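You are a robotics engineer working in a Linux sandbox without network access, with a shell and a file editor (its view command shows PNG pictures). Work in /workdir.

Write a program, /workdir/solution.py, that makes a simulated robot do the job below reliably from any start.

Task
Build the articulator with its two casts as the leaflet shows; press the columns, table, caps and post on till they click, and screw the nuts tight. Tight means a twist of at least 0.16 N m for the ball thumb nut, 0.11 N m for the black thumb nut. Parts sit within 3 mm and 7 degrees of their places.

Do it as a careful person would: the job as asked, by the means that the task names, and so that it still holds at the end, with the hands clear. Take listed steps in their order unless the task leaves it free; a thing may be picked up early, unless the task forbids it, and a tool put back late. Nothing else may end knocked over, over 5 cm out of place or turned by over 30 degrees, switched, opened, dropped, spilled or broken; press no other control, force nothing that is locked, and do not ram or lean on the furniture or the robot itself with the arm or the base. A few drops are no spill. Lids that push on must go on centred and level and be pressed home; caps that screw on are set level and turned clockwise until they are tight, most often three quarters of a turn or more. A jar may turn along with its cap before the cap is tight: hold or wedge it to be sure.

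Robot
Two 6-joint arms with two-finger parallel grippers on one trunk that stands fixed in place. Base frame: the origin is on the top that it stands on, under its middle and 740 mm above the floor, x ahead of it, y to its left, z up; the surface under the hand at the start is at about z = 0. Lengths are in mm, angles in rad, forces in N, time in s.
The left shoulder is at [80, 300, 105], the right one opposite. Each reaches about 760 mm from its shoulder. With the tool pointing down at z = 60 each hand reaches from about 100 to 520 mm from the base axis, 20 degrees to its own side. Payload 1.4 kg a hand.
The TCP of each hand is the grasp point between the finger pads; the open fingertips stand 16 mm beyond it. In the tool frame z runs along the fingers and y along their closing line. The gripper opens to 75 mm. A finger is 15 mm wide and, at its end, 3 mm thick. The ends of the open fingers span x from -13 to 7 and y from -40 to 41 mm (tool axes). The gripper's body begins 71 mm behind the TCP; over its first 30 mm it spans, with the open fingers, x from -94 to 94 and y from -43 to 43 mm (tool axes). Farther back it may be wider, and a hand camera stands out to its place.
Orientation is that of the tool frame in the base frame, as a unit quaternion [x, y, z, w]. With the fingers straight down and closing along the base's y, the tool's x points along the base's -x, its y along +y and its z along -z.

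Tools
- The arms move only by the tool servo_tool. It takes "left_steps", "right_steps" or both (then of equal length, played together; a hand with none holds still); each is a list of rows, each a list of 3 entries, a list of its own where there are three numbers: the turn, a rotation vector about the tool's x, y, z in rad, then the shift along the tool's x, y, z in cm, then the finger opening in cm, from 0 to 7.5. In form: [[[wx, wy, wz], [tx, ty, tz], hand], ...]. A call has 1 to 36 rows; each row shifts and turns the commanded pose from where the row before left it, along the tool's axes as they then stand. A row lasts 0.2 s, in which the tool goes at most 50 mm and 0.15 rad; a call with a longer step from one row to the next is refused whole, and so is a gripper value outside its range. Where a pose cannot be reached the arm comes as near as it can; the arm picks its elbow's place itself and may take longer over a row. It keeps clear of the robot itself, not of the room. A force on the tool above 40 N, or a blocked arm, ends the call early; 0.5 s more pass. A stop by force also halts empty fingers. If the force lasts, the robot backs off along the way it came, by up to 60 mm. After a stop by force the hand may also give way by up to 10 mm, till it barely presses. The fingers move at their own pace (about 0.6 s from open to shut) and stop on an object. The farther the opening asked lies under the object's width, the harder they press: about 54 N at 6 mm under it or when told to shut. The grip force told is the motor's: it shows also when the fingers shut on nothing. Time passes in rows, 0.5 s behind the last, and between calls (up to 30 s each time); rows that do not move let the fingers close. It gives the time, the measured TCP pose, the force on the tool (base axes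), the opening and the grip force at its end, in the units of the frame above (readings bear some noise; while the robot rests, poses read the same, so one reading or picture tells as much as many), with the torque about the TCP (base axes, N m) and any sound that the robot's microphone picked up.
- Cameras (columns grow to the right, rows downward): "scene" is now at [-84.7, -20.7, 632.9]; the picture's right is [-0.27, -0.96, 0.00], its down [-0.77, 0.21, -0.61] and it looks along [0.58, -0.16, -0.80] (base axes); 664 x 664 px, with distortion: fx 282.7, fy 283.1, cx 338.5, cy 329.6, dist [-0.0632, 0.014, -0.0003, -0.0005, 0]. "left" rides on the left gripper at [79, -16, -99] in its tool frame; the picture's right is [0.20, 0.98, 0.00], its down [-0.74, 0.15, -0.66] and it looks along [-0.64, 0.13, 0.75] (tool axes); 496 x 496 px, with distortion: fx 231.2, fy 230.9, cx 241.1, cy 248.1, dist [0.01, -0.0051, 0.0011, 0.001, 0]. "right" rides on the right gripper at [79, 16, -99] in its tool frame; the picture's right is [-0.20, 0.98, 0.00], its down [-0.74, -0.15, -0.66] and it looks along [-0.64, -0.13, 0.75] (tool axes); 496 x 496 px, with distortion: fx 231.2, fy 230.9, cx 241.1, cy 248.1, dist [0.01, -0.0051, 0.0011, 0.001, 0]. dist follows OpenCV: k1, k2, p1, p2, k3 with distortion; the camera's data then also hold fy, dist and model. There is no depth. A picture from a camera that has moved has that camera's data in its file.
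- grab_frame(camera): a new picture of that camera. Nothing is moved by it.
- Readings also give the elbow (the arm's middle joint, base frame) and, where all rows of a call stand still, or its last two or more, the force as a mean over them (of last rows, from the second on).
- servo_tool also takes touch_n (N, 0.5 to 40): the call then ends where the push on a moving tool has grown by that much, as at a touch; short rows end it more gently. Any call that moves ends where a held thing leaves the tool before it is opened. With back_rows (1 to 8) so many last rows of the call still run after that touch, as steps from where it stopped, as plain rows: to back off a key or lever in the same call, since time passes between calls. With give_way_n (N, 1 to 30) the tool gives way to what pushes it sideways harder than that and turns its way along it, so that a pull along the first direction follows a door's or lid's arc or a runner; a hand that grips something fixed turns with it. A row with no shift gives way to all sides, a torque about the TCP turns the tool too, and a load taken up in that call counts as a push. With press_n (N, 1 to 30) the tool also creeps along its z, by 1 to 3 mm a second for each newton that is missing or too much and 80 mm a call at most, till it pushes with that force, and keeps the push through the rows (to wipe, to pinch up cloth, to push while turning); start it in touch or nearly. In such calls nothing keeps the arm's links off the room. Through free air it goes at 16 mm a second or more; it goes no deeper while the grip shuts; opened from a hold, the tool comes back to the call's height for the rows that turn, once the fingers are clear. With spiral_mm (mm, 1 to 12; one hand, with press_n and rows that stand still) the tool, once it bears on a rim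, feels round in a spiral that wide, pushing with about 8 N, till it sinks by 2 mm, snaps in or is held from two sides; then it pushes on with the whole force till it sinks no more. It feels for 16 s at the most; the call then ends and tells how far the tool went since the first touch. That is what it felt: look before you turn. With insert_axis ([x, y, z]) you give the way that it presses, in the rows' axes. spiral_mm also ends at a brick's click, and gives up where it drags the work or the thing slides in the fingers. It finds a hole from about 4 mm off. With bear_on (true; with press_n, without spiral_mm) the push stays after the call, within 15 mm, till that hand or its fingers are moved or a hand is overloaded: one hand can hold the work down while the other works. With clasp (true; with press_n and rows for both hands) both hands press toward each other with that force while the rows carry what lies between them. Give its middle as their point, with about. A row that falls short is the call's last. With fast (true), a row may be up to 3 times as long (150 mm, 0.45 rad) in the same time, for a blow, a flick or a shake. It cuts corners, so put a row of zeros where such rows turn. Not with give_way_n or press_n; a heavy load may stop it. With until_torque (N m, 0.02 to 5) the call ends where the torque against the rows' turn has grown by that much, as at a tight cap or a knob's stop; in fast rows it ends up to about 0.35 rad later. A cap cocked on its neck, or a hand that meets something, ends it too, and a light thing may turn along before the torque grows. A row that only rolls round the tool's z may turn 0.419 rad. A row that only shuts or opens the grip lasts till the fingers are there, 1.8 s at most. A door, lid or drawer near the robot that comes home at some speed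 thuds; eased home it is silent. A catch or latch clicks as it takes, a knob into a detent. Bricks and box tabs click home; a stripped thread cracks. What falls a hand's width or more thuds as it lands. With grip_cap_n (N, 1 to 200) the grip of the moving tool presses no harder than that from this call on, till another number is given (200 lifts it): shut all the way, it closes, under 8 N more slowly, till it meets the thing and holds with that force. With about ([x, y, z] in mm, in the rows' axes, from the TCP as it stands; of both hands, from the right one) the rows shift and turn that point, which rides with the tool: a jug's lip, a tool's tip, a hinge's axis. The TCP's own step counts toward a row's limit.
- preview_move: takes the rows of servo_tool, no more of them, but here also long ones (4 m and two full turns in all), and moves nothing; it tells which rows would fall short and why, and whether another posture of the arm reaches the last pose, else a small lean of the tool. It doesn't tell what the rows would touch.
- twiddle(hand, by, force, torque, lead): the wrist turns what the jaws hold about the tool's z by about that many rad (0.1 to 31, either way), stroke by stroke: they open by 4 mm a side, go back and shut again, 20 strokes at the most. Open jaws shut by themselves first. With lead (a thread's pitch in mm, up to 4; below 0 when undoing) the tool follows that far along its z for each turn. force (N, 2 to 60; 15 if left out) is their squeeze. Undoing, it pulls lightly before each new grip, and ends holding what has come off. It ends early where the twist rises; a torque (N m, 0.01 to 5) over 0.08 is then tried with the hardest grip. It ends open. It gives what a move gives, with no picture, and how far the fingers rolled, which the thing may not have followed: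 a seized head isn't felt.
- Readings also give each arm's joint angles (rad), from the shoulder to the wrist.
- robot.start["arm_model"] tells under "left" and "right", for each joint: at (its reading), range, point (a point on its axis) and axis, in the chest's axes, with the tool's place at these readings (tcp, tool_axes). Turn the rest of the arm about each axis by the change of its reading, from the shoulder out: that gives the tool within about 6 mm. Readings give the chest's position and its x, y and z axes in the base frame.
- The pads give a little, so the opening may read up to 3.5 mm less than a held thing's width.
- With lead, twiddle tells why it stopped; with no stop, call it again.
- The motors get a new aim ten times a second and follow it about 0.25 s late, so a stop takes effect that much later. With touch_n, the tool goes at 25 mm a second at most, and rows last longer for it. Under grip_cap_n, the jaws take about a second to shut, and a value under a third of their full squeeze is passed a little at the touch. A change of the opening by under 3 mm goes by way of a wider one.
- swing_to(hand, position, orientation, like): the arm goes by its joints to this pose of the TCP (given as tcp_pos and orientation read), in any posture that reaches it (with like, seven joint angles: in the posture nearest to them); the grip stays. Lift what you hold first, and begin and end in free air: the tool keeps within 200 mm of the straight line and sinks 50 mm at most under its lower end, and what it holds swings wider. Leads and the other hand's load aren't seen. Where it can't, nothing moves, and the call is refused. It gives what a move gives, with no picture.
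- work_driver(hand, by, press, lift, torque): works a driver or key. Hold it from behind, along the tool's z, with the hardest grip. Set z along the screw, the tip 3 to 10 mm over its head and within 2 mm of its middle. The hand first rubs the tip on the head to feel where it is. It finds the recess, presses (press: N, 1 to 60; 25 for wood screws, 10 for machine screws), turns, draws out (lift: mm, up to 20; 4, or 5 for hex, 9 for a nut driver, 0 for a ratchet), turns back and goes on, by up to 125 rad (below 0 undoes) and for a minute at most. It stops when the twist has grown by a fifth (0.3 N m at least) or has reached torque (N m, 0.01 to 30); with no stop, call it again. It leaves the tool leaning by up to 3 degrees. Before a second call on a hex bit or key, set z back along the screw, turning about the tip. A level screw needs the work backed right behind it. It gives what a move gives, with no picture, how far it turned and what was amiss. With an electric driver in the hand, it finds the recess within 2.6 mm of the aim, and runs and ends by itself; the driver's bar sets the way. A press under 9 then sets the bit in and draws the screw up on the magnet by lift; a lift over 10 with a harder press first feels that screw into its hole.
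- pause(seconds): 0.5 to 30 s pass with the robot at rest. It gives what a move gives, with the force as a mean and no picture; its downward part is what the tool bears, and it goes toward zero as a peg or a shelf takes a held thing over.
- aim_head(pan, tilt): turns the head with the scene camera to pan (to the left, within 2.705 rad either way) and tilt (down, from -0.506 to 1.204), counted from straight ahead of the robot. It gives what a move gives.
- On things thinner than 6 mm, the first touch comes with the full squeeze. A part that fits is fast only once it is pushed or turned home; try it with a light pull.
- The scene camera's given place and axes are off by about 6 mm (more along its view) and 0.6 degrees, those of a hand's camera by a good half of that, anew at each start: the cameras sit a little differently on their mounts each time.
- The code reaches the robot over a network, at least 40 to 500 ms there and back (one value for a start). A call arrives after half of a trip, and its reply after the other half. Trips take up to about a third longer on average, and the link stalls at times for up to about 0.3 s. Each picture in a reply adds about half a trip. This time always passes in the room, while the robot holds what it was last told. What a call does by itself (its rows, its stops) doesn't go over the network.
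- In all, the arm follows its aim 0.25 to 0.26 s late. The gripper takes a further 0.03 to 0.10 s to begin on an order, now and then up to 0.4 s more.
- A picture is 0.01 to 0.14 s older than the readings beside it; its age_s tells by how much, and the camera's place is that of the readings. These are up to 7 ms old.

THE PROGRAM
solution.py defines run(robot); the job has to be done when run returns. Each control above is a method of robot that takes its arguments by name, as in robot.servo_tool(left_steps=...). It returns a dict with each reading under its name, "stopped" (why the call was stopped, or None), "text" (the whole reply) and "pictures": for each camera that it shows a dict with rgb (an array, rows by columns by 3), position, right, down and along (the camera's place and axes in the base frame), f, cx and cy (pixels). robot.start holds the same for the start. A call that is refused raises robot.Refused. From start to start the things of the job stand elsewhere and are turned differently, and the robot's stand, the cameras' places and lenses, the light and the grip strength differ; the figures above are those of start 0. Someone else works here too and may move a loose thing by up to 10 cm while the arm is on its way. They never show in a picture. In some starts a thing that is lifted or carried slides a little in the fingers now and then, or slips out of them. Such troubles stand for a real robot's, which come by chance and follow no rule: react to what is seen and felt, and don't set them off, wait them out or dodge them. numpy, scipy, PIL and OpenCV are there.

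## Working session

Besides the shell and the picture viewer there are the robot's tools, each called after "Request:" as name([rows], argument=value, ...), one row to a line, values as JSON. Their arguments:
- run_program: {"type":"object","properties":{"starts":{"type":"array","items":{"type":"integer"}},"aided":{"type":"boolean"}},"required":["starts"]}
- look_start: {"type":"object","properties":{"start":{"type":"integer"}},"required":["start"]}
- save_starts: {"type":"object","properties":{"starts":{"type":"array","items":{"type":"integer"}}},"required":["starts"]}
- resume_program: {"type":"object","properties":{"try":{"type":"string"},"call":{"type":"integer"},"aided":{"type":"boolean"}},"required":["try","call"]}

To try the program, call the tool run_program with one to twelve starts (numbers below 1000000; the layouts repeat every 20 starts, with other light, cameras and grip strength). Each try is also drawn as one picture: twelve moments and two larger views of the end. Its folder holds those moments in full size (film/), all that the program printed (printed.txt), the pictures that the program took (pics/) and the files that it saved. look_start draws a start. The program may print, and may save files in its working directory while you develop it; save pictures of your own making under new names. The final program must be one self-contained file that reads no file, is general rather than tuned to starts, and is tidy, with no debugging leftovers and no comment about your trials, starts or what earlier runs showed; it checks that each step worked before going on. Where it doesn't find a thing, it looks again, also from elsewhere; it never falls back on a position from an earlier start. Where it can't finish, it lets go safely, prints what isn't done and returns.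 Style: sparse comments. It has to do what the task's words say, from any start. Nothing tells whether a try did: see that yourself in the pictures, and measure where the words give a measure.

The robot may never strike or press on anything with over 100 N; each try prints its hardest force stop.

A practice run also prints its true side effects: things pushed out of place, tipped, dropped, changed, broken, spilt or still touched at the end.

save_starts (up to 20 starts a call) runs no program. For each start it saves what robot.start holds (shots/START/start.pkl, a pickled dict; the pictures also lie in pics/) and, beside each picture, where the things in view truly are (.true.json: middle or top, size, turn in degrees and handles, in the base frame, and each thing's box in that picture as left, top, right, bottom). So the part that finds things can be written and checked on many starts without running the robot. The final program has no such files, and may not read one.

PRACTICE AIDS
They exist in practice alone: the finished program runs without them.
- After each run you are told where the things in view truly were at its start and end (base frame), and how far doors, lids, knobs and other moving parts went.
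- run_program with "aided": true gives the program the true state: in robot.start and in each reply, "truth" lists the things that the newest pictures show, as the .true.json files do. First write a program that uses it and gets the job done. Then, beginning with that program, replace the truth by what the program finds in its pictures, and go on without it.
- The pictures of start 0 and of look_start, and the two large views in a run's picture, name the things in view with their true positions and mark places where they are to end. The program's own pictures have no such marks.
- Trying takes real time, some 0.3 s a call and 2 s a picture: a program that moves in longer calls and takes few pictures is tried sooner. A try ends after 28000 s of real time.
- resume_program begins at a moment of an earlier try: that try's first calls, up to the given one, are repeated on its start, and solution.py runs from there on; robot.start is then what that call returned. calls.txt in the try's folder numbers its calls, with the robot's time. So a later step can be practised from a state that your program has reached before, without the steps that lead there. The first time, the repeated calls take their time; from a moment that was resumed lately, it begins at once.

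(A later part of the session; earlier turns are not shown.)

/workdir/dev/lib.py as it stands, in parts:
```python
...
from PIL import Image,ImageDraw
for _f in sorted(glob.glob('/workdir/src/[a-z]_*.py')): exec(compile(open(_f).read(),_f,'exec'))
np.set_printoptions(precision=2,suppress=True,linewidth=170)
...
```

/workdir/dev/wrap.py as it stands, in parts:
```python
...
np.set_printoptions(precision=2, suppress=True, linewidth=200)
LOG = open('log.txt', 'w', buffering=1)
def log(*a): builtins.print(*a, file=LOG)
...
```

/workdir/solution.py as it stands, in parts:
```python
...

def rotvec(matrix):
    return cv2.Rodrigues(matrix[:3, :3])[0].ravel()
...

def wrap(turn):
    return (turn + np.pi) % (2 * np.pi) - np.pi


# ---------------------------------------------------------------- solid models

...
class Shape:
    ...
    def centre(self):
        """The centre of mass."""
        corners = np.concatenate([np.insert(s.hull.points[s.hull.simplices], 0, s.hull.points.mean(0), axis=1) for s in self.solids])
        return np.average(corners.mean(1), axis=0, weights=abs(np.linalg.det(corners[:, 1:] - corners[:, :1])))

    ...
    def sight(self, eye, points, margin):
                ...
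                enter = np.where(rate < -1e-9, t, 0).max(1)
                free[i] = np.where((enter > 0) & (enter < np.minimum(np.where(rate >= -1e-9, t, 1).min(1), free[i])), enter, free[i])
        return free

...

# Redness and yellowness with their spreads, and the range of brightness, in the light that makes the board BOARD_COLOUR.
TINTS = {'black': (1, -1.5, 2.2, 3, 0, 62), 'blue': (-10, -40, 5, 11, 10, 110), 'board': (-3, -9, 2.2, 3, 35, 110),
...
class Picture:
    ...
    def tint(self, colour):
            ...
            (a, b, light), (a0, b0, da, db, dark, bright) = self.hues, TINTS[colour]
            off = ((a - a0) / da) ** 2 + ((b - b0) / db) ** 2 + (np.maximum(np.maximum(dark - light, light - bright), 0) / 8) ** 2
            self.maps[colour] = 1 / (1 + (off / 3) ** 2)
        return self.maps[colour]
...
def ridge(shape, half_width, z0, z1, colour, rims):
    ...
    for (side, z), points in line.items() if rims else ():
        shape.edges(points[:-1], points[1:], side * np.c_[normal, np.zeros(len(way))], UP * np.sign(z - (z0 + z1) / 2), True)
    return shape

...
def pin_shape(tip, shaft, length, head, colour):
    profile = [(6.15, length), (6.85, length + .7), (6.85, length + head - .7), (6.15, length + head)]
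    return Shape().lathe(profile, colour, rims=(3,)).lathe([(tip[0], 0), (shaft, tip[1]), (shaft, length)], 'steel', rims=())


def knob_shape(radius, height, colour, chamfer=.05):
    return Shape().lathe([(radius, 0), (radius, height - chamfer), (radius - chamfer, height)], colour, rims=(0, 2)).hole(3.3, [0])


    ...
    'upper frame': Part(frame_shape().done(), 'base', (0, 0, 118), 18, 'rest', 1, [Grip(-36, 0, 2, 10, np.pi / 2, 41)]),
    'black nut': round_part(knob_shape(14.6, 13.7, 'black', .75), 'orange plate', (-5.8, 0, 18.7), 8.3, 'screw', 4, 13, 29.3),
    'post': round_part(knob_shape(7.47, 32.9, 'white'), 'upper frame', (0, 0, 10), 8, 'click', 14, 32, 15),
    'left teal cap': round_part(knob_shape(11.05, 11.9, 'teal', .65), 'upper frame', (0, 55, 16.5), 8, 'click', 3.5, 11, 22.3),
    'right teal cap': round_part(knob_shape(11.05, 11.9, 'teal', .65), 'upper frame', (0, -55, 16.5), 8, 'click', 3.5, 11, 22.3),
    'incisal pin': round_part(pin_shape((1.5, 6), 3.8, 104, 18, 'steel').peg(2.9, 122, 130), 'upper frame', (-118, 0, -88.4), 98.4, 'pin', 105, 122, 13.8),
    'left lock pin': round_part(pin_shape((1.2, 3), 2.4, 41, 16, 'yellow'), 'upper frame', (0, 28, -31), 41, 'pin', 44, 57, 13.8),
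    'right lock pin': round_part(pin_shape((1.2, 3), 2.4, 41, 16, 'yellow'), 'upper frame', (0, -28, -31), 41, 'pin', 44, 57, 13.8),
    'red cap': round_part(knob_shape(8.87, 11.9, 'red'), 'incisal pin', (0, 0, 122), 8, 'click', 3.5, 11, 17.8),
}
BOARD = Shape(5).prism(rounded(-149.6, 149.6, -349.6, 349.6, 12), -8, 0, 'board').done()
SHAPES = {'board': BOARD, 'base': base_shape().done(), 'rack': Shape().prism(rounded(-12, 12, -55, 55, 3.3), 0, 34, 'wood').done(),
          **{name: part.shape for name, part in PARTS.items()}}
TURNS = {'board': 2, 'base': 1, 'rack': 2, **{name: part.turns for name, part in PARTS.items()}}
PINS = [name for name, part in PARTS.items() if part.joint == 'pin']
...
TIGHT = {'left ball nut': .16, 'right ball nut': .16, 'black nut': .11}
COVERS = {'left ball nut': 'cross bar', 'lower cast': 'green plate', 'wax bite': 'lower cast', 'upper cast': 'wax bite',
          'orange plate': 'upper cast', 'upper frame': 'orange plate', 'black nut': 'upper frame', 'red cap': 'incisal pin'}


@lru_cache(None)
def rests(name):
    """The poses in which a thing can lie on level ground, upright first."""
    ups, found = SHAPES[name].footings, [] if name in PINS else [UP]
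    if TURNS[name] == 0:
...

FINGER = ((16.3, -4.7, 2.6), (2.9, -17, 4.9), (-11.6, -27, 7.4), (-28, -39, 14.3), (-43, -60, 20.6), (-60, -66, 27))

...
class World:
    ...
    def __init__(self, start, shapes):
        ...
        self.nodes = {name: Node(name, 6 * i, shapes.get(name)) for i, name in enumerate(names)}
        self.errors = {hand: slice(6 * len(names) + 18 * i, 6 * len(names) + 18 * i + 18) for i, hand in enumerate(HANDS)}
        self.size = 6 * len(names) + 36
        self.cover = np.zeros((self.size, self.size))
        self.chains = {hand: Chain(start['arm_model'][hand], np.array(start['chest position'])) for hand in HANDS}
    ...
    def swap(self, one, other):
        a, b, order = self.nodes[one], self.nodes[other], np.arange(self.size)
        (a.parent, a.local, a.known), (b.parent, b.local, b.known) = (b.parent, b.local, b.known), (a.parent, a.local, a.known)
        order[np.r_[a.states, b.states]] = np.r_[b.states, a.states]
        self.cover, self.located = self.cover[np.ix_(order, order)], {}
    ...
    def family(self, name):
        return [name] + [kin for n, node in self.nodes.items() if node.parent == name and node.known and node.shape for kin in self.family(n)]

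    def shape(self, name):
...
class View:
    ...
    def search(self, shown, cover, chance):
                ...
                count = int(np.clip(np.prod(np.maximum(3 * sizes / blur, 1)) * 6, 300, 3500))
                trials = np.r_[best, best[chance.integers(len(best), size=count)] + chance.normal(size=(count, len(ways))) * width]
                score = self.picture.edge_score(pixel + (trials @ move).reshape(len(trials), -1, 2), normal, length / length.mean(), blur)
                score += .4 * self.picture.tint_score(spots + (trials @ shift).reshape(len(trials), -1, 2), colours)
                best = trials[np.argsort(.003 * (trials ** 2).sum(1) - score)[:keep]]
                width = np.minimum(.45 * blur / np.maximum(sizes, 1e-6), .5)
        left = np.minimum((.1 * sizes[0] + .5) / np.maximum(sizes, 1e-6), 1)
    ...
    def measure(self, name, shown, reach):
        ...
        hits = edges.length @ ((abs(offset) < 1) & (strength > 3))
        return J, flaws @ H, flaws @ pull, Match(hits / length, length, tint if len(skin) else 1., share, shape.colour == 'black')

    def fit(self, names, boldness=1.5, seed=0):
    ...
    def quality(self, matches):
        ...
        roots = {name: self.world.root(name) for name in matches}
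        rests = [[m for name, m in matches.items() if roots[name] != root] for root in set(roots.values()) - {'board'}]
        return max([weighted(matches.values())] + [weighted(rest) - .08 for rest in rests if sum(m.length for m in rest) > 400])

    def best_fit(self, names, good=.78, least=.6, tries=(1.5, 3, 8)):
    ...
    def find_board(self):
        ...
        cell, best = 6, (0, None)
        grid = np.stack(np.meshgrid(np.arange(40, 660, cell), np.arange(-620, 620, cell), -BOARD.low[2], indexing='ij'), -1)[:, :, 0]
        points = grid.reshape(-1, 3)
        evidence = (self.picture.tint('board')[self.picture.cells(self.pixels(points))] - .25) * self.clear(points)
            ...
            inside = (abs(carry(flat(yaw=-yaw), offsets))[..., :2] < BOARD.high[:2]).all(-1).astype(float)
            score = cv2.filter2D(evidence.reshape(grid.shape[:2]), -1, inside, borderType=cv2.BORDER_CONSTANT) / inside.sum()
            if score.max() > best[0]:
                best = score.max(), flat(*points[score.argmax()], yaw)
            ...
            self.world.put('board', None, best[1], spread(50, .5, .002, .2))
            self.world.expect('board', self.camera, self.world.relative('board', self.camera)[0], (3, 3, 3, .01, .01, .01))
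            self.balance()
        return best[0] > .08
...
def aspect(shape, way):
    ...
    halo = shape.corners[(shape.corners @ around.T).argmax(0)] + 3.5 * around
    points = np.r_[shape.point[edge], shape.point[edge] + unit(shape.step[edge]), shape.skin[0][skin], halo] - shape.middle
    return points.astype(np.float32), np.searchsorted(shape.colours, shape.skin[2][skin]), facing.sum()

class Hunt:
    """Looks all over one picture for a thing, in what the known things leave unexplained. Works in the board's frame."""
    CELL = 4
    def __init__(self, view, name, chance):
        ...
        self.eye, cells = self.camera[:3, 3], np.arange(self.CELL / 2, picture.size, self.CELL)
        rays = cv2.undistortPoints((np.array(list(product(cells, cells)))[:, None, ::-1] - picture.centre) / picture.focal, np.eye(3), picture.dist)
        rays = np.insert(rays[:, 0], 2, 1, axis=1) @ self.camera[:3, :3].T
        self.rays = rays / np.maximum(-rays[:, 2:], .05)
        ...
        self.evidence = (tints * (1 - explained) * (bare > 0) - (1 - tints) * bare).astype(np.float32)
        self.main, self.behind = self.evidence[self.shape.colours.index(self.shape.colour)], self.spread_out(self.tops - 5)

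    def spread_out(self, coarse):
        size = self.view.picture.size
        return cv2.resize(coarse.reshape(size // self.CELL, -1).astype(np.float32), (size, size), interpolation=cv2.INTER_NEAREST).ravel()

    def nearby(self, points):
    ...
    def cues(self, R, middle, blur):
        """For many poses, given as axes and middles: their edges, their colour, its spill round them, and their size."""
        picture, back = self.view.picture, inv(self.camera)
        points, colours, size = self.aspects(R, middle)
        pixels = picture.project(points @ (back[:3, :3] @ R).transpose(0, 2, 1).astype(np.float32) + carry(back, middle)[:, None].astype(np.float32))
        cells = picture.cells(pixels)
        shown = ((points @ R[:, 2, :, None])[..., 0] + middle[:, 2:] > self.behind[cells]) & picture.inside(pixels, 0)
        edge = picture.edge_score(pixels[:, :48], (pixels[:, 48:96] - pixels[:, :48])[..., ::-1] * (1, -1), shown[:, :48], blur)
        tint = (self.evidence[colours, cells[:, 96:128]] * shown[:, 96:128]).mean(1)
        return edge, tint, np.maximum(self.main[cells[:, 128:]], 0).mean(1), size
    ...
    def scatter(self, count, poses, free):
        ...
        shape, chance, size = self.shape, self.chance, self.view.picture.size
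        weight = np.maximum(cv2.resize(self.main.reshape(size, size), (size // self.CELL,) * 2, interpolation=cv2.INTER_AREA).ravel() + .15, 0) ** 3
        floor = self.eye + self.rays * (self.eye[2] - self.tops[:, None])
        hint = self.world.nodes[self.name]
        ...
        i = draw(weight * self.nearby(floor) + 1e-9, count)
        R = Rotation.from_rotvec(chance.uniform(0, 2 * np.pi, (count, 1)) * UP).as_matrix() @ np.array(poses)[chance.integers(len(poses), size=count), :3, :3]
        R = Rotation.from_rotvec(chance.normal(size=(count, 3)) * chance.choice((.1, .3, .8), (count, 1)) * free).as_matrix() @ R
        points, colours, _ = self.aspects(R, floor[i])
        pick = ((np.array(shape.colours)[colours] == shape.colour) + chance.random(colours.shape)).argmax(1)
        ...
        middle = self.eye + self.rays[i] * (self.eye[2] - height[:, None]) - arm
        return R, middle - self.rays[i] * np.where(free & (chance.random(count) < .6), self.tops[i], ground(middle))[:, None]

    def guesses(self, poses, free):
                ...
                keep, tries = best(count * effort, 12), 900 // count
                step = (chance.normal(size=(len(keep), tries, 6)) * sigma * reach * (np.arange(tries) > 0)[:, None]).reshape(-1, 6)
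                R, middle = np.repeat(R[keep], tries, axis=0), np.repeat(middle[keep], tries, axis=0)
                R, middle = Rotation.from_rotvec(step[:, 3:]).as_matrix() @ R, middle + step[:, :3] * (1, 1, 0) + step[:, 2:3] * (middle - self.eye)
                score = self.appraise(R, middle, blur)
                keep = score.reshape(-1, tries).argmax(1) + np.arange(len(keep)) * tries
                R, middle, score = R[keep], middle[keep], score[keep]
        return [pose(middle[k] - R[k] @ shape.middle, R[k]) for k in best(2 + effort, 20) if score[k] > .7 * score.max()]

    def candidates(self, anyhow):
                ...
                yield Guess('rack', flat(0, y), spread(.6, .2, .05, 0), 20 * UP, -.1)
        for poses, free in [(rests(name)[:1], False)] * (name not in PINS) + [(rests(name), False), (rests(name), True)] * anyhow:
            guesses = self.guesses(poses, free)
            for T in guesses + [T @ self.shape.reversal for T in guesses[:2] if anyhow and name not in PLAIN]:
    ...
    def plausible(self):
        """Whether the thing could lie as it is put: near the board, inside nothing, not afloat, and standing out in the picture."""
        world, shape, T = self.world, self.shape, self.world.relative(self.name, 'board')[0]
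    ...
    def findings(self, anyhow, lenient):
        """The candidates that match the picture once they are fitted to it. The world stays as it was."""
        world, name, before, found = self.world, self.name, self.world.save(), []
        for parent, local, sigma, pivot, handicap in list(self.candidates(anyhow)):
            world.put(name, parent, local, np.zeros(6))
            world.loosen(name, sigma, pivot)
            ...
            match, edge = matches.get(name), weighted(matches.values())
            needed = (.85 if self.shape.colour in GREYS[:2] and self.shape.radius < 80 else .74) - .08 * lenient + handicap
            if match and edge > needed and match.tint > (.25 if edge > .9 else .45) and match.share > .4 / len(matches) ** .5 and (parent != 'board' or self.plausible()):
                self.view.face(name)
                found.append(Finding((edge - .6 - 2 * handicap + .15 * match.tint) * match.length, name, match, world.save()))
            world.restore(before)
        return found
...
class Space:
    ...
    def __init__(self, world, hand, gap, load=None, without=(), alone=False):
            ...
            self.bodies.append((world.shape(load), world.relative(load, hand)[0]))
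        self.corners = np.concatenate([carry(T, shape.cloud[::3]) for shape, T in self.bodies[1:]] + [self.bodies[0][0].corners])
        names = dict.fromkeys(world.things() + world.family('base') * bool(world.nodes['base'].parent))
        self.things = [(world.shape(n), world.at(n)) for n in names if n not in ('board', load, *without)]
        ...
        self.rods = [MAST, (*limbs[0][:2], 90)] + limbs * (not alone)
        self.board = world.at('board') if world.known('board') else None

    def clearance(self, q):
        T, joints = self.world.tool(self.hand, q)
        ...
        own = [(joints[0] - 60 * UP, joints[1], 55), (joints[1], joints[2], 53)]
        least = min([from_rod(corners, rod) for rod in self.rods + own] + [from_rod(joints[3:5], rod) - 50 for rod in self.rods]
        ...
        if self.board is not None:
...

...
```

```bash
cd /workdir && cat > /tmp/tidy1.py <<'E'
exec(open('/workdir/dev/ed.py').read())
sub('a_geom','''

def wrap(turn):
    return (turn + np.pi) % (2 * np.pi) - np.pi
''','')
sub('a_geom','''        corners = np.concatenate([np.insert(s.hull.points[s.hull.simplices], 0, s.hull.points.mean(0), axis=1) for s in self.solids])
''','''        hulls = [solid.hull for solid in self.solids]
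        corners = np.concatenate([np.insert(h.points[h.simplices], 0, h.points.mean(0), axis=1) for h in hulls])
''')
sub('a_geom','''                free[i] = np.where((enter > 0) & (enter < np.minimum(np.where(rate >= -1e-9, t, 1).min(1), free[i])), enter, free[i])
''','''                leave = np.where(rate >= -1e-9, t, 1).min(1)
                free[i] = np.where((enter > 0) & (enter < np.minimum(leave, free[i])), enter, free[i])
''')
sub('c_cam','# Redness and yellowness with their spreads, and the range of brightness, in the light that makes the board BOARD_COLOUR.','# Redness, yellowness, their spreads and the limits of brightness, in the light that makes the board BOARD_COLOUR.')
sub('c_cam','''            off = ((a - a0) / da) ** 2 + ((b - b0) / db) ** 2 + (np.maximum(np.maximum(dark - light, light - bright), 0) / 8) ** 2
''','''            beyond = np.maximum(np.maximum(dark - light, light - bright), 0)
            off = ((a - a0) / da) ** 2 + ((b - b0) / db) ** 2 + (beyond / 8) ** 2
''')
sub('d_parts','''        shape.edges(points[:-1], points[1:], side * np.c_[normal, np.zeros(len(way))], UP * np.sign(z - (z0 + z1) / 2), True)
''','''        wall, end = side * np.c_[normal, np.zeros(len(way))], UP * np.sign(z - (z0 + z1) / 2)
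        shape.edges(points[:-1], points[1:], wall, end, True)
''')
sub('d_parts','''    return Shape().lathe(profile, colour, rims=(3,)).lathe([(tip[0], 0), (shaft, tip[1]), (shaft, length)], 'steel', rims=())
''','''    shape = Shape().lathe(profile, colour, rims=(3,))
    return shape.lathe([(tip[0], 0), (shaft, tip[1]), (shaft, length)], 'steel', rims=())
''')
sub('d_parts','''    return Shape().lathe([(radius, 0), (radius, height - chamfer), (radius - chamfer, height)], colour, rims=(0, 2)).hole(3.3, [0])
''','''    profile = [(radius, 0), (radius, height - chamfer), (radius - chamfer, height)]
    return Shape().lathe(profile, colour, rims=(0, 2)).hole(3.3, [0])
''')
cut('d_parts',"    'black nut': round_part","    'post': round_part","""    'black nut': round_part(knob_shape(14.6, 13.7, 'black', .75),
                            'orange plate', (-5.8, 0, 18.7), 8.3, 'screw', 4, 13, 29.3),
""")
cut('d_parts',"    'left teal cap': round_part","    'red cap': round_part","""    'left teal cap': round_part(knob_shape(11.05, 11.9, 'teal', .65),
                                'upper frame', (0, 55, 16.5), 8, 'click', 3.5, 11, 22.3),
    'right teal cap': round_part(knob_shape(11.05, 11.9, 'teal', .65),
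                                 'upper frame', (0, -55, 16.5), 8, 'click', 3.5, 11, 22.3),
    'incisal pin': round_part(pin_shape((1.5, 6), 3.8, 104, 18, 'steel').peg(2.9, 122, 130),
                              'upper frame', (-118, 0, -88.4), 98.4, 'pin', 105, 122, 13.8),
    'left lock pin': round_part(pin_shape((1.2, 3), 2.4, 41, 16, 'yellow'),
                                'upper frame', (0, 28, -31), 41, 'pin', 44, 57, 13.8),
    'right lock pin': round_part(pin_shape((1.2, 3), 2.4, 41, 16, 'yellow'),
                                 'upper frame', (0, -28, -31), 41, 'pin', 44, 57, 13.8),
""")
sub('d_parts',"""SHAPES = {'board': BOARD, 'base': base_shape().done(), 'rack': Shape().prism(rounded(-12, 12, -55, 55, 3.3), 0, 34, 'wood').done(),
          **{name: part.shape for name, part in PARTS.items()}}
""","""RACK = Shape().prism(rounded(-12, 12, -55, 55, 3.3), 0, 34, 'wood').done()
SHAPES = {'board': BOARD, 'base': base_shape().done(), 'rack': RACK, **{n: part.shape for n, part in PARTS.items()}}
""")
cut('d_parts',"COVERS = {","\n\n@lru_cache(None)\ndef rests","""COVERS = {'left ball nut': 'cross bar', 'lower cast': 'green plate', 'wax bite': 'lower cast',
          'upper cast': 'wax bite', 'orange plate': 'upper cast', 'upper frame': 'orange plate',
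          'black nut': 'upper frame', 'red cap': 'incisal pin'}
""")
sub('d_parts',"FINGER = ((16.3,","# Slices of a finger in the tool frame: z, its back in x, and its thickness.\nFINGER = ((16.3,")
sub('e_world','''        self.errors = {hand: slice(6 * len(names) + 18 * i, 6 * len(names) + 18 * i + 18) for i, hand in enumerate(HANDS)}
        self.size = 6 * len(names) + 36
''','''        first = 6 * len(names)
        self.errors = {hand: slice(first + 18 * i, first + 18 * i + 18) for i, hand in enumerate(HANDS)}
        self.size = first + 36
''')
sub('e_world','''        (a.parent, a.local, a.known), (b.parent, b.local, b.known) = (b.parent, b.local, b.known), (a.parent, a.local, a.known)
''','''        a.parent, a.local, a.known, b.parent, b.local, b.known = b.parent, b.local, b.known, a.parent, a.local, a.known
''')
sub('e_world','''        return [name] + [kin for n, node in self.nodes.items() if node.parent == name and node.known and node.shape for kin in self.family(n)]
''','''        children = [n for n, node in self.nodes.items() if node.parent == name and node.known and node.shape]
        return [name] + [kin for child in children for kin in self.family(child)]
''')
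sub('f_view','''                trials = np.r_[best, best[chance.integers(len(best), size=count)] + chance.normal(size=(count, len(ways))) * width]
                score = self.picture.edge_score(pixel + (trials @ move).reshape(len(trials), -1, 2), normal, length / length.mean(), blur)
                score += .4 * self.picture.tint_score(spots + (trials @ shift).reshape(len(trials), -1, 2), colours)
                best = trials[np.argsort(.003 * (trials ** 2).sum(1) - score)[:keep]]
''','''                parents = best[chance.integers(len(best), size=count)]
                steps = np.r_[best, parents + chance.normal(size=(count, len(ways))) * width]
                moved = pixel + (steps @ move).reshape(len(steps), -1, 2)
                score = self.picture.edge_score(moved, normal, length / length.mean(), blur)
                score += .4 * self.picture.tint_score(spots + (steps @ shift).reshape(len(steps), -1, 2), colours)
                best = steps[np.argsort(.003 * (steps ** 2).sum(1) - score)[:keep]]
''')
sub('f_view','''        return J, flaws @ H, flaws @ pull, Match(hits / length, length, tint if len(skin) else 1., share, shape.colour == 'black')
''','''        match = Match(hits / length, length, tint if len(skin) else 1., share, shape.colour == 'black')
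        return J, flaws @ H, flaws @ pull, match
''')
sub('f_view','''        rests = [[m for name, m in matches.items() if roots[name] != root] for root in set(roots.values()) - {'board'}]
        return max([weighted(matches.values())] + [weighted(rest) - .08 for rest in rests if sum(m.length for m in rest) > 400])
''','''        others = [[m for name, m in matches.items() if roots[name] != root] for root in set(roots.values()) - {'board'}]
        without = [weighted(rest) - .08 for rest in others if sum(m.length for m in rest) > 400]
        return max([weighted(matches.values())] + without)
''')
sub('f_view','''        grid = np.stack(np.meshgrid(np.arange(40, 660, cell), np.arange(-620, 620, cell), -BOARD.low[2], indexing='ij'), -1)[:, :, 0]
''','''        axes = np.arange(40, 660, cell), np.arange(-620, 620, cell), -BOARD.low[2]
        grid = np.stack(np.meshgrid(*axes, indexing='ij'), -1)[:, :, 0]
''')
sub('f_view','''            score = cv2.filter2D(evidence.reshape(grid.shape[:2]), -1, inside, borderType=cv2.BORDER_CONSTANT) / inside.sum()
''','''            covered = cv2.filter2D(evidence.reshape(grid.shape[:2]), -1, inside, borderType=cv2.BORDER_CONSTANT)
            score = covered / inside.sum()
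''')
sub('f_view','''            self.world.expect('board', self.camera, self.world.relative('board', self.camera)[0], (3, 3, 3, .01, .01, .01))
''','''            seen = self.world.relative('board', self.camera)[0]
            self.world.expect('board', self.camera, seen, (3, 3, 3, .01, .01, .01))
''')
sub('g_hunt','''    points = np.r_[shape.point[edge], shape.point[edge] + unit(shape.step[edge]), shape.skin[0][skin], halo] - shape.middle
    return points.astype(np.float32), np''','''    points = np.r_[shape.point[edge], shape.point[edge] + unit(shape.step[edge]), shape.skin[0][skin], halo]
    return (points - shape.middle).astype(np.float32), np''')
sub('g_hunt','''"""Looks all over one picture for a thing, in what the known things leave unexplained. Works in the board's frame."""''','''"""Looks for a thing in what the known things leave unexplained of a picture. Works in the board's frame."""''')
sub('g_hunt','''        rays = cv2.undistortPoints((np.array(list(product(cells, cells)))[:, None, ::-1] - picture.centre) / picture.focal, np.eye(3), picture.dist)
''','''        pixels = np.array(list(product(cells, cells)))[:, None, ::-1]
        rays = cv2.undistortPoints((pixels - picture.centre) / picture.focal, np.eye(3), picture.dist)
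''')
sub('g_hunt','''        self.main, self.behind = self.evidence[self.shape.colours.index(self.shape.colour)], self.spread_out(self.tops - 5)
''','''        self.main = self.evidence[self.shape.colours.index(self.shape.colour)]
        self.behind = self.spread_out(self.tops - 5)
''')
sub('g_hunt','''        return cv2.resize(coarse.reshape(size // self.CELL, -1).astype(np.float32), (size, size), interpolation=cv2.INTER_NEAREST).ravel()
''','''        image = coarse.reshape(size // self.CELL, -1).astype(np.float32)
        return cv2.resize(image, (size, size), interpolation=cv2.INTER_NEAREST).ravel()
''')
sub('g_hunt','''"""For many poses, given as axes and middles: their edges, their colour, its spill round them, and their size."""''','''"""For many poses, given as axes and middles: their edges, their colour, its spill round them, their size."""''')
sub('g_hunt','''        pixels = picture.project(points @ (back[:3, :3] @ R).transpose(0, 2, 1).astype(np.float32) + carry(back, middle)[:, None].astype(np.float32))
''','''        axes = (back[:3, :3] @ R).transpose(0, 2, 1).astype(np.float32)
        pixels = picture.project(points @ axes + carry(back, middle)[:, None].astype(np.float32))
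''')
sub('g_hunt','''        edge = picture.edge_score(pixels[:, :48], (pixels[:, 48:96] - pixels[:, :48])[..., ::-1] * (1, -1), shown[:, :48], blur)
''','''        normals = (pixels[:, 48:96] - pixels[:, :48])[..., ::-1] * (1, -1)
        edge = picture.edge_score(pixels[:, :48], normals, shown[:, :48], blur)
''')
sub('g_hunt','''        weight = np.maximum(cv2.resize(self.main.reshape(size, size), (size // self.CELL,) * 2, interpolation=cv2.INTER_AREA).ravel() + .15, 0) ** 3
''','''        coarse = cv2.resize(self.main.reshape(size, size), (size // self.CELL,) * 2, interpolation=cv2.INTER_AREA)
        weight = np.maximum(coarse.ravel() + .15, 0) ** 3
''')
sub('g_hunt','''        R = Rotation.from_rotvec(chance.uniform(0, 2 * np.pi, (count, 1)) * UP).as_matrix() @ np.array(poses)[chance.integers(len(poses), size=count), :3, :3]
        R = Rotation.from_rotvec(chance.normal(size=(count, 3)) * chance.choice((.1, .3, .8), (count, 1)) * free).as_matrix() @ R
''','''        swings = rots(chance.uniform(0, 2 * np.pi, (count, 1)) * UP)
        R = swings @ np.array(poses)[chance.integers(len(poses), size=count), :3, :3]
        R = rots(chance.normal(size=(count, 3)) * chance.choice((.1, .3, .8), (count, 1)) * free) @ R
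''')
sub('a_geom','''def rotvec(matrix):''','''def rots(vectors):
    return Rotation.from_rotvec(vectors).as_matrix()


def rotvec(matrix):''')
sub('g_hunt','''        return R, middle - self.rays[i] * np.where(free & (chance.random(count) < .6), self.tops[i], ground(middle))[:, None]
''','''        support = np.where(free & (chance.random(count) < .6), self.tops[i], ground(middle))
        return R, middle - self.rays[i] * support[:, None]
''')
sub('g_hunt','''                step = (chance.normal(size=(len(keep), tries, 6)) * sigma * reach * (np.arange(tries) > 0)[:, None]).reshape(-1, 6)
''','''                step = chance.normal(size=(len(keep), tries, 6)) * sigma * reach * (np.arange(tries) > 0)[:, None]
                step = step.reshape(-1, 6)
''')
sub('g_hunt','''                R, middle = Rotation.from_rotvec(step[:, 3:]).as_matrix() @ R, middle + step[:, :3] * (1, 1, 0) + step[:, 2:3] * (middle - self.eye)
''','''                R, middle = rots(step[:, 3:]) @ R, middle + step[:, :3] * (1, 1, 0) + step[:, 2:3] * (middle - self.eye)
''')
sub('g_hunt','''        return [pose(middle[k] - R[k] @ shape.middle, R[k]) for k in best(2 + effort, 20) if score[k] > .7 * score.max()]
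''','''        winners = [k for k in best(2 + effort, 20) if score[k] > .7 * score.max()]
        return [pose(middle[k] - R[k] @ shape.middle, R[k]) for k in winners]
''')
sub('g_hunt','''        for poses, free in [(rests(name)[:1], False)] * (name not in PINS) + [(rests(name), False), (rests(name), True)] * anyhow:
''','''        upright, fallen = [(rests(name)[:1], False)], [(rests(name), False), (rests(name), True)]
        for poses, free in upright * (name not in PINS) + fallen * anyhow:
''')
sub('g_hunt','''"""Whether the thing could lie as it is put: near the board, inside nothing, not afloat, and standing out in the picture."""''','''"""Whether the thing could lie as it is put: near the board, inside nothing, not afloat, and standing out."""''')
sub('g_hunt','''            needed = (.85 if self.shape.colour in GREYS[:2] and self.shape.radius < 80 else .74) - .08 * lenient + handicap
            if match and edge > needed and match.tint > (.25 if edge > .9 else .45) and match.share > .4 / len(matches) ** .5 and (parent != 'board' or self.plausible()):
                self.view.face(name)
                found.append(Finding((edge - .6 - 2 * handicap + .15 * match.tint) * match.length, name, match, world.save()))
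''','''            needed = (.85 if faint else .74) - .08 * lenient + handicap
            if (match and edge > needed and match.tint > (.25 if edge > .9 else .45)
                    and match.share > .4 / len(matches) ** .5 and (parent != 'board' or self.plausible())):
                self.view.face(name)
                merit = (edge - .6 - 2 * handicap + .15 * match.tint) * match.length
                found.append(Finding(merit, name, match, world.save()))
''')
sub('g_hunt','''        world, name, before, found = self.world, self.name, self.world.save(), []
''','''        world, name, before, found = self.world, self.name, self.world.save(), []
        faint = self.shape.colour in GREYS[:2] and self.shape.radius < 80
''')
sub('h_arms','''        self.corners = np.concatenate([carry(T, shape.cloud[::3]) for shape, T in self.bodies[1:]] + [self.bodies[0][0].corners])
''','''        carried = [carry(T, shape.cloud[::3]) for shape, T in self.bodies[1:]]
        self.corners = np.concatenate(carried + [self.bodies[0][0].corners])
''')
sub('h_arms','''        least = min([from_rod(corners, rod) for rod in self.rods + own] + [from_rod(joints[3:5], rod) - 50 for rod in self.rods]
''','''        least = min([from_rod(corners, rod) for rod in self.rods + own]
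                    + [from_rod(joints[3:5], rod) - 50 for rod in self.rods]
''')
sub('h_arms','''"""Joint readings along straight legs; None if they come too near something or too low. The two ends are excused."""''','''"""Joint readings along straight legs; None if they come too near something or too low, but for the ends."""''')
sub('h_arms','''                T, J, _ = self.world.chains[self.hand].forward(path[-1][0])
                rate = J @ (b - a)
''','''                rate = self.world.chains[self.hand].forward(path[-1][0])[1] @ (b - a)
''')
sub('h_arms','''                needs = [min(end + .7 * norm(here - at), max(end, 0) + .15 * norm(here - at)) - 1 for end, at in zip(ends, places)]
                if clear < min(margin, *needs) or here[2] < min(floor, *(at[2] - 3 + .7 * norm((here - at)[:2]) for at in places)):
''','''                needs = [min(end + .7 * norm(here - at), max(end, 0) + .15 * norm(here - at)) - 1
                         for end, at in zip(ends, places)]
                ramps = [at[2] - 3 + .7 * norm((here - at)[:2]) for at in places]
                if clear < min(margin, *needs) or here[2] < min(floor, *ramps):
''')
sub('h_arms','''"""A free way between two postures, also over unseen things so high: straight, else over raised poses, else by chance."""''','''"""A free way between two postures, also over unseen things so high: straight, else raised, else by chance."""''')
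sub('h_arms','''        out, back = ([[]] + [[above(world, hand, world.tool(hand, q)[0], h, q) for h in sorted({25, top})] for top in heights[1:]]
                     for q in (start, goal))
''','''        out, back = ([[]] + [[above(world, hand, world.tool(hand, q)[0], h, q) for h in sorted({25, top})]
                             for top in heights[1:]] for q in (start, goal))
''')
sub('h_arms','''            jitter = [q + chance.normal(size=6) * (.15, .25, .25, .3, .1, .2) - .25 * np.eye(6)[1] for q in (start, goal)]
''','''            jitter = [q + chance.normal(size=6) * (.15, .25, .25, .3, .1, .2) - .25 * np.eye(6)[1]
                      for q in (start, goal)]
''')
sub('h_arms','''                path = all(world.room(hand, q) > .03 for q in vias) and self.walk([start, *vias, goal], ends, margin, floor)
''','''                within = all(world.room(hand, q) > .03 for q in vias)
                path = within and self.walk([start, *vias, goal], ends, margin, floor)
''')
sub('h_arms','''        reply['stopped'] = reply['stopped'] or 'out of reach' * ('out of reach' in reply['text'] or free and norm(lag[:3]) > 15)
''','''        short = 'out of reach' in reply['text'] or free and norm(lag[:3]) > 15
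        reply['stopped'] = reply['stopped'] or ('out of reach' if short else '')
''')
sub('h_arms','''"""Goes along straight lines from the commanded pose through true poses; a number among them is a new opening."""''','''"""Goes in straight lines from the commanded pose through true poses; a number among them is a new opening."""''')
sub('i_plan','''"""The cheapest of the options that is free and in reach, also when raised by rise. What was tried before costs more."""''','''"""The cheapest option that is free and in reach, also when raised by rise. One that was used costs more."""''')
sub('i_plan','''            found.append((cost + 2 * max(.2 - room, 0) + .08 * q[5] ** 2 + .15 * (q[4] - np.pi / 2) ** 2 + max(1.1 - q[2], 0), T, q))
''','''            cost = cost + 2 * max(.2 - room, 0) + .08 * q[5] ** 2 + .15 * (q[4] - np.pi / 2) ** 2 + max(1.1 - q[2], 0)
            found.append((cost, T, q))
''')
sub('i_plan','''    board = world.at('board')
    cloud = np.concatenate([carry(world.at(n), world.shape(n).cloud[::3]) for n in world.things() if n not in ('board', name)])
''','''    board, others = world.at('board'), [n for n in world.things() if n not in ('board', name)]
    cloud = np.concatenate([carry(world.at(n), world.shape(n).cloud[::3]) for n in others])
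''')
sub('i_plan','''"""The hand's poses that set a part down as upright as the grasp allows, and turned so that it is easy to take again."""''','''"""The hand's poses that set a part down as upright as the grasp allows, turned to be easy to take again."""''')
sub('i_plan','''            facing = (1 - ends[:, :3, 0] @ world.at('base')[:3, 0]) * bool(TURNS[name]) if rest[2] > .9 else (1 + ends[:, 0, 2]) * (rest[2] > -.9)
''','''            if rest[2] > .9:
                facing = (1 - ends[:, :3, 0] @ world.at('base')[:3, 0]) * bool(TURNS[name])
            else:
                facing = (1 + ends[:, 0, 2]) * (rest[2] > -.9)
''')
sub('j_eyes','''        matches = [match for name, match in view.matches.items() if (name == 'base' or name in self.fast) and match.share > .15]
''','''        matches = [m for name, m in view.matches.items() if (name == 'base' or name in self.fast) and m.share > .15]
''')
sub('j_eyes','''"""Fits the load unless it is mostly hidden. It counts as having slid in the fingers only where that matches clearly better."""''','''"""Fits the load unless it is mostly hidden. It has slid in the fingers only if that matches clearly better."""''')
sub('j_eyes','''        pivot, up = carry(inv(world.nodes[name].local), PAD), world.at(view.hand)[2]
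''','''        pivot, up = carry(inv(world.nodes[name].local), PAD), world.at(view.hand)[2]
        axes = rot((0, np.arctan2(up[0], up[2]), 0))
''')
sub('j_eyes','''pivot, rot((0, np.arctan2(up[0], up[2]), 0)))''','''pivot, axes)''')
sub('j_eyes','''        return next((other for other in TWINS if name in TWINS and other != name and self.world.nodes[other].parent in ('board', None)), None)
''','''        loose = [other for other in TWINS if other != name and self.world.nodes[other].parent in ('board', None)]
        return loose[0] if name in TWINS and loose else None
''')
sub('j_eyes','''        world = self.world
        for name in sorted(names, key=lambda n: (n != 'base', n in PINS, SHAPES[n].colour in GREYS, -SHAPES[n].radius * (n not in PINS))):
''','''        world = self.world
        ranks = {n: (n != 'base', n in PINS, SHAPES[n].colour in GREYS, -SHAPES[n].radius * (n not in PINS))
                 for n in names}
        for name in sorted(names, key=ranks.get):
''')
sub('j_eyes','''            before, twin, anyhow = world.save(), self.twin(name), name in PARTS and (lenient or world.nodes[name].parent is not None)
''','''            before, twin = world.save(), self.twin(name)
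            anyhow = name in PARTS and (lenient or world.nodes[name].parent is not None)
''')
sub('j_eyes','''                found += [f._replace(merit=f.merit * (.8 if world.known(name) else 1)) for f in Hunt(view, twin, self.chance).findings(anyhow, lenient)]
''','''                swapped = Hunt(view, twin, self.chance).findings(anyhow, lenient)
                found += [f._replace(merit=f.merit * (.8 if world.known(name) else 1)) for f in swapped]
''')
sub('j_eyes','''        out, space = (spot - world.chains[hand].point[0]) * (1, 1, 0), Space(world, hand, 75, arms.load[hand], alone=True)
''','''        out = (spot - world.chains[hand].point[0]) * (1, 1, 0)
        space = Space(world, hand, 75, arms.load[hand], alone=True)
''')
sub('j_eyes','''                self.find(view, [n for n in self.missing() if n == 'base' or n not in PINS and SHAPES[n].colour not in GREYS])
''','''                self.find(view, [n for n in self.missing()
                                 if n == 'base' or n not in PINS and SHAPES[n].colour not in GREYS])
''')
sub('k_job','''        place = ends and stance(space, ends(inv(local)), 15) or stance(space, restings(world, name, inv(local), self.spots(name, 9)), 15)
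''','''        place = (ends and stance(space, ends(inv(local)), 15)
                 or stance(space, restings(world, name, inv(local), self.spots(name, 9)), 15))
''')
sub('k_job','''"""Lowers a part onto its pegs, and presses it on if it is to click. Where it bears on a tip, it is rubbed round once."""''','''"""Lowers a part onto its pegs and presses it on if it is to click. On a peg's tip it is rubbed round once."""''')
sub('k_job','''            seated = norm(off[:2]) < LEEWAY[part.joint][0] and off[2] < (rest + .7 if rest else 3.5 if count or click else 1.8)
            if seated:
''','''            highest = rest + .7 if rest else 3.5 if count or click else 1.8
            if norm(off[:2]) < LEEWAY[part.joint][0] and off[2] < highest:
''')
sub('k_job','''                spiral = [flat(yaw=heading(-off) + k * np.pi / 4)[:3, 0] * (1.8 + k / 6) + (off[2] - 3) * UP for k in range(13)]
''','''                spiral = [flat(yaw=heading(-off) + k * np.pi / 4)[:3, 0] * (1.8 + k / 6) + (off[2] - 3) * UP
                          for k in range(13)]
''')
sub('k_job','''        """Runs a nut down in long, light strokes. Once it is snug, short and firm ones go on till two have met enough twist.
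        The fingers would slip before the thread could strip."""''','''        """Runs a nut down in long, light strokes. Once it is snug, short and firm ones go on till two have met
        enough twist. The fingers would slip before the thread could strip."""''')
sub('k_job','''                twist, stopped = self.stroke(name, plan, run[:4], step=12, grip_cap_n=squeeze + extra, until_torque=enough)
''','''                firm = {'grip_cap_n': squeeze + extra, 'until_torque': enough}
                twist, stopped = self.stroke(name, plan, run[:4], step=12, **firm)
''')
sub('k_job','''"""Plans to seat a part, or to set it more upright; else to lay it where one of these can be done, or anywhere."""''','''"""Plans to seat a part or to set it more upright; else to lay it where that can be done, or anywhere."""''')
sub('k_job','''            plan = later and plan_move(world, name, rise, nearings(places, later.pose @ inv(later.grasp), TURNS[name]), 15)
''','''            if later:
                plan = plan_move(world, name, rise, nearings(places, later.pose @ inv(later.grasp), TURNS[name]), 15)
''')
sub('k_job','''        for step in (self.free_hands, lambda: self.arms.load[hand] and self.set_down(hand), lambda: self.arms.park(hand)):
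            try:
                step()
            except (Trouble, self.arms.robot.Refused) as trouble:
''','''        arms = self.arms
        for step in (self.free_hands, lambda: arms.load[hand] and self.set_down(hand), lambda: arms.park(hand)):
            try:
                step()
            except (Trouble, arms.robot.Refused) as trouble:
''')
E
python3 /tmp/tidy1.py && python3 dev/build.py && awk 'length>120{print NR": "$0}' solution.py
sed -i 's/^LOG = open/def wrap(t): return (t + np.pi) % (2 * np.pi) - np.pi\nLOG = open/' dev/wrap.py
cat > dev/tape.py <<'E'
"""Replays recorded replies through solution.py and compares the calls that it makes."""
import pickle,sys,numpy as np,time
def calls(run):
    out=[];f=open(f'/workdir/runs/{run}/calls.pkl','rb')
    while True:
        try: out.append(pickle.load(f))
        except EOFError: return out
def flat(v):
    if isinstance(v,dict): return [x for k in sorted(v) for x in flat(v[k])]
    if isinstance(v,(list,tuple)): return [x for e in v for x in flat(e)]
    return [] if isinstance(v,str) else [float(v)]
class Tape:
    class Refused(Exception): pass
    def __init__(s,run): s.C=calls(run);s.start,s.n,s.worst=s.C[0],0,0
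    def __getattr__(s,name):
        def call(**k):
            s.n+=1;n,kk,r=s.C[s.n]
            a,b=flat(k),flat(kk)
            assert n==name and len(a)==len(b),(s.n,n,name,len(a),len(b))
            s.worst=max(s.worst,max([abs(x-y) for x,y in zip(a,b)],default=0))
            return r
        return call
ns={};exec(compile(open('/workdir/solution.py').read(),'solution.py','exec'),ns)
for run in sys.argv[1:]:
    t=Tape(run);t0=time.time()
    try: ns['run'](t)
    except AssertionError as e: print('DIFFERS',e)
    print(run,'calls',t.n,'of',len(t.C)-1,'worst',t.worst,round(time.time()-t0),'s')
E
(timeout 560 python3 dev/tape.py 021_start81 > /tmp/ta.txt 2>&1 & timeout 560 python3 dev/tape.py 021_start73 > /tmp/tb.txt 2>&1; wait); cat /tmp/ta.txt /tmp/tb.txt
```

```text
2301 lines
DIFFERS (19, 'servo_tool', 'servo_tool', 175, 182)
021_start81 calls 19 of 506 worst 0.12488030220000024 32 s
DIFFERS (33, 'servo_tool', 'servo_tool', 119, 140)
021_start73 calls 33 of 521 worst 0.6167177373000001 37 s
```

```bash
cd /workdir && cat > dev/tape.py <<'E'
"""Feeds recorded replies to a source tree and prints a digest of the calls that it makes."""
import pickle,sys,numpy as np,time,glob,hashlib
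def calls(run):
    out=[];f=open(f'/workdir/runs/{run}/calls.pkl','rb')
    while True:
        try: out.append(pickle.load(f))
        except EOFError: return out
class Done(BaseException): pass
class Tape:
    class Refused(Exception): pass
    def __init__(s,run): s.C=calls(run);s.start,s.n,s.out=s.C[0],0,[]
    def __getattr__(s,name):
        def call(**k):
            s.n+=1
            s.out.append(hashlib.md5(repr((name,k)).encode()).hexdigest()[:4])
            if s.n>=len(s.C) or s.C[s.n][0]!=name: raise Done
            return s.C[s.n][2]
        return call
src=''.join(open(f).read() for f in sorted(glob.glob(sys.argv[1]+'/[a-z]_*.py')))
ns={'print':lambda *a:None};exec(compile(src,'solution.py','exec'),ns)
for run in sys.argv[2:]:
    t=Tape(run)
    try: ns['run'](t)
    except Done: pass
    print(run,t.n,'of',len(t.C)-1,hashlib.md5(''.join(t.out).encode()).hexdigest(),flush=True)
E
export PYTHONHASHSEED=0 OMP_NUM_THREADS=1 OPENBLAS_NUM_THREADS=1
(timeout 570 python3 dev/tape.py dev/src_021 021_start81 021_start73 021_start78 > /tmp/ta.txt 2>&1 & timeout 570 python3 dev/tape.py src 021_start81 021_start73 021_start78 > /tmp/tb.txt 2>&1; wait); cat /tmp/ta.txt /tmp/tb.txt
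```

```text
021_start81 506 of 506 96115fd4a410b61bd6df131be293f9a7
021_start73 521 of 521 723429916d0489b427d5df58ebcf4b1f
021_start78 475 of 475 4d8fd5f5883f56a171638a70c47b2644
021_start81 506 of 506 96115fd4a410b61bd6df131be293f9a7
021_start73 521 of 521 723429916d0489b427d5df58ebcf4b1f
021_start78 475 of 475 4d8fd5f5883f56a171638a70c47b2644
```

```bash
cd /workdir && python3 dev/build.py && cp -r src dev/src_022 && cp solution.py dev/final_022.py && grep -c "DEV ONLY" solution.py; tail -15 solution.py
```

```text
2301 lines
0
            try:
                step()
            except (Trouble, arms.robot.Refused) as trouble:
                print(trouble)


def run(robot):
    job = Job(robot)
    try:
        job.work()
    except (Trouble, Defeat, robot.Refused) as trouble:
        print(trouble)
    for hand in HANDS:
        job.wind_up(hand)
    print('Not done: ' + ', '.join(job.due()) if job.due() else 'The articulator is built.')
```

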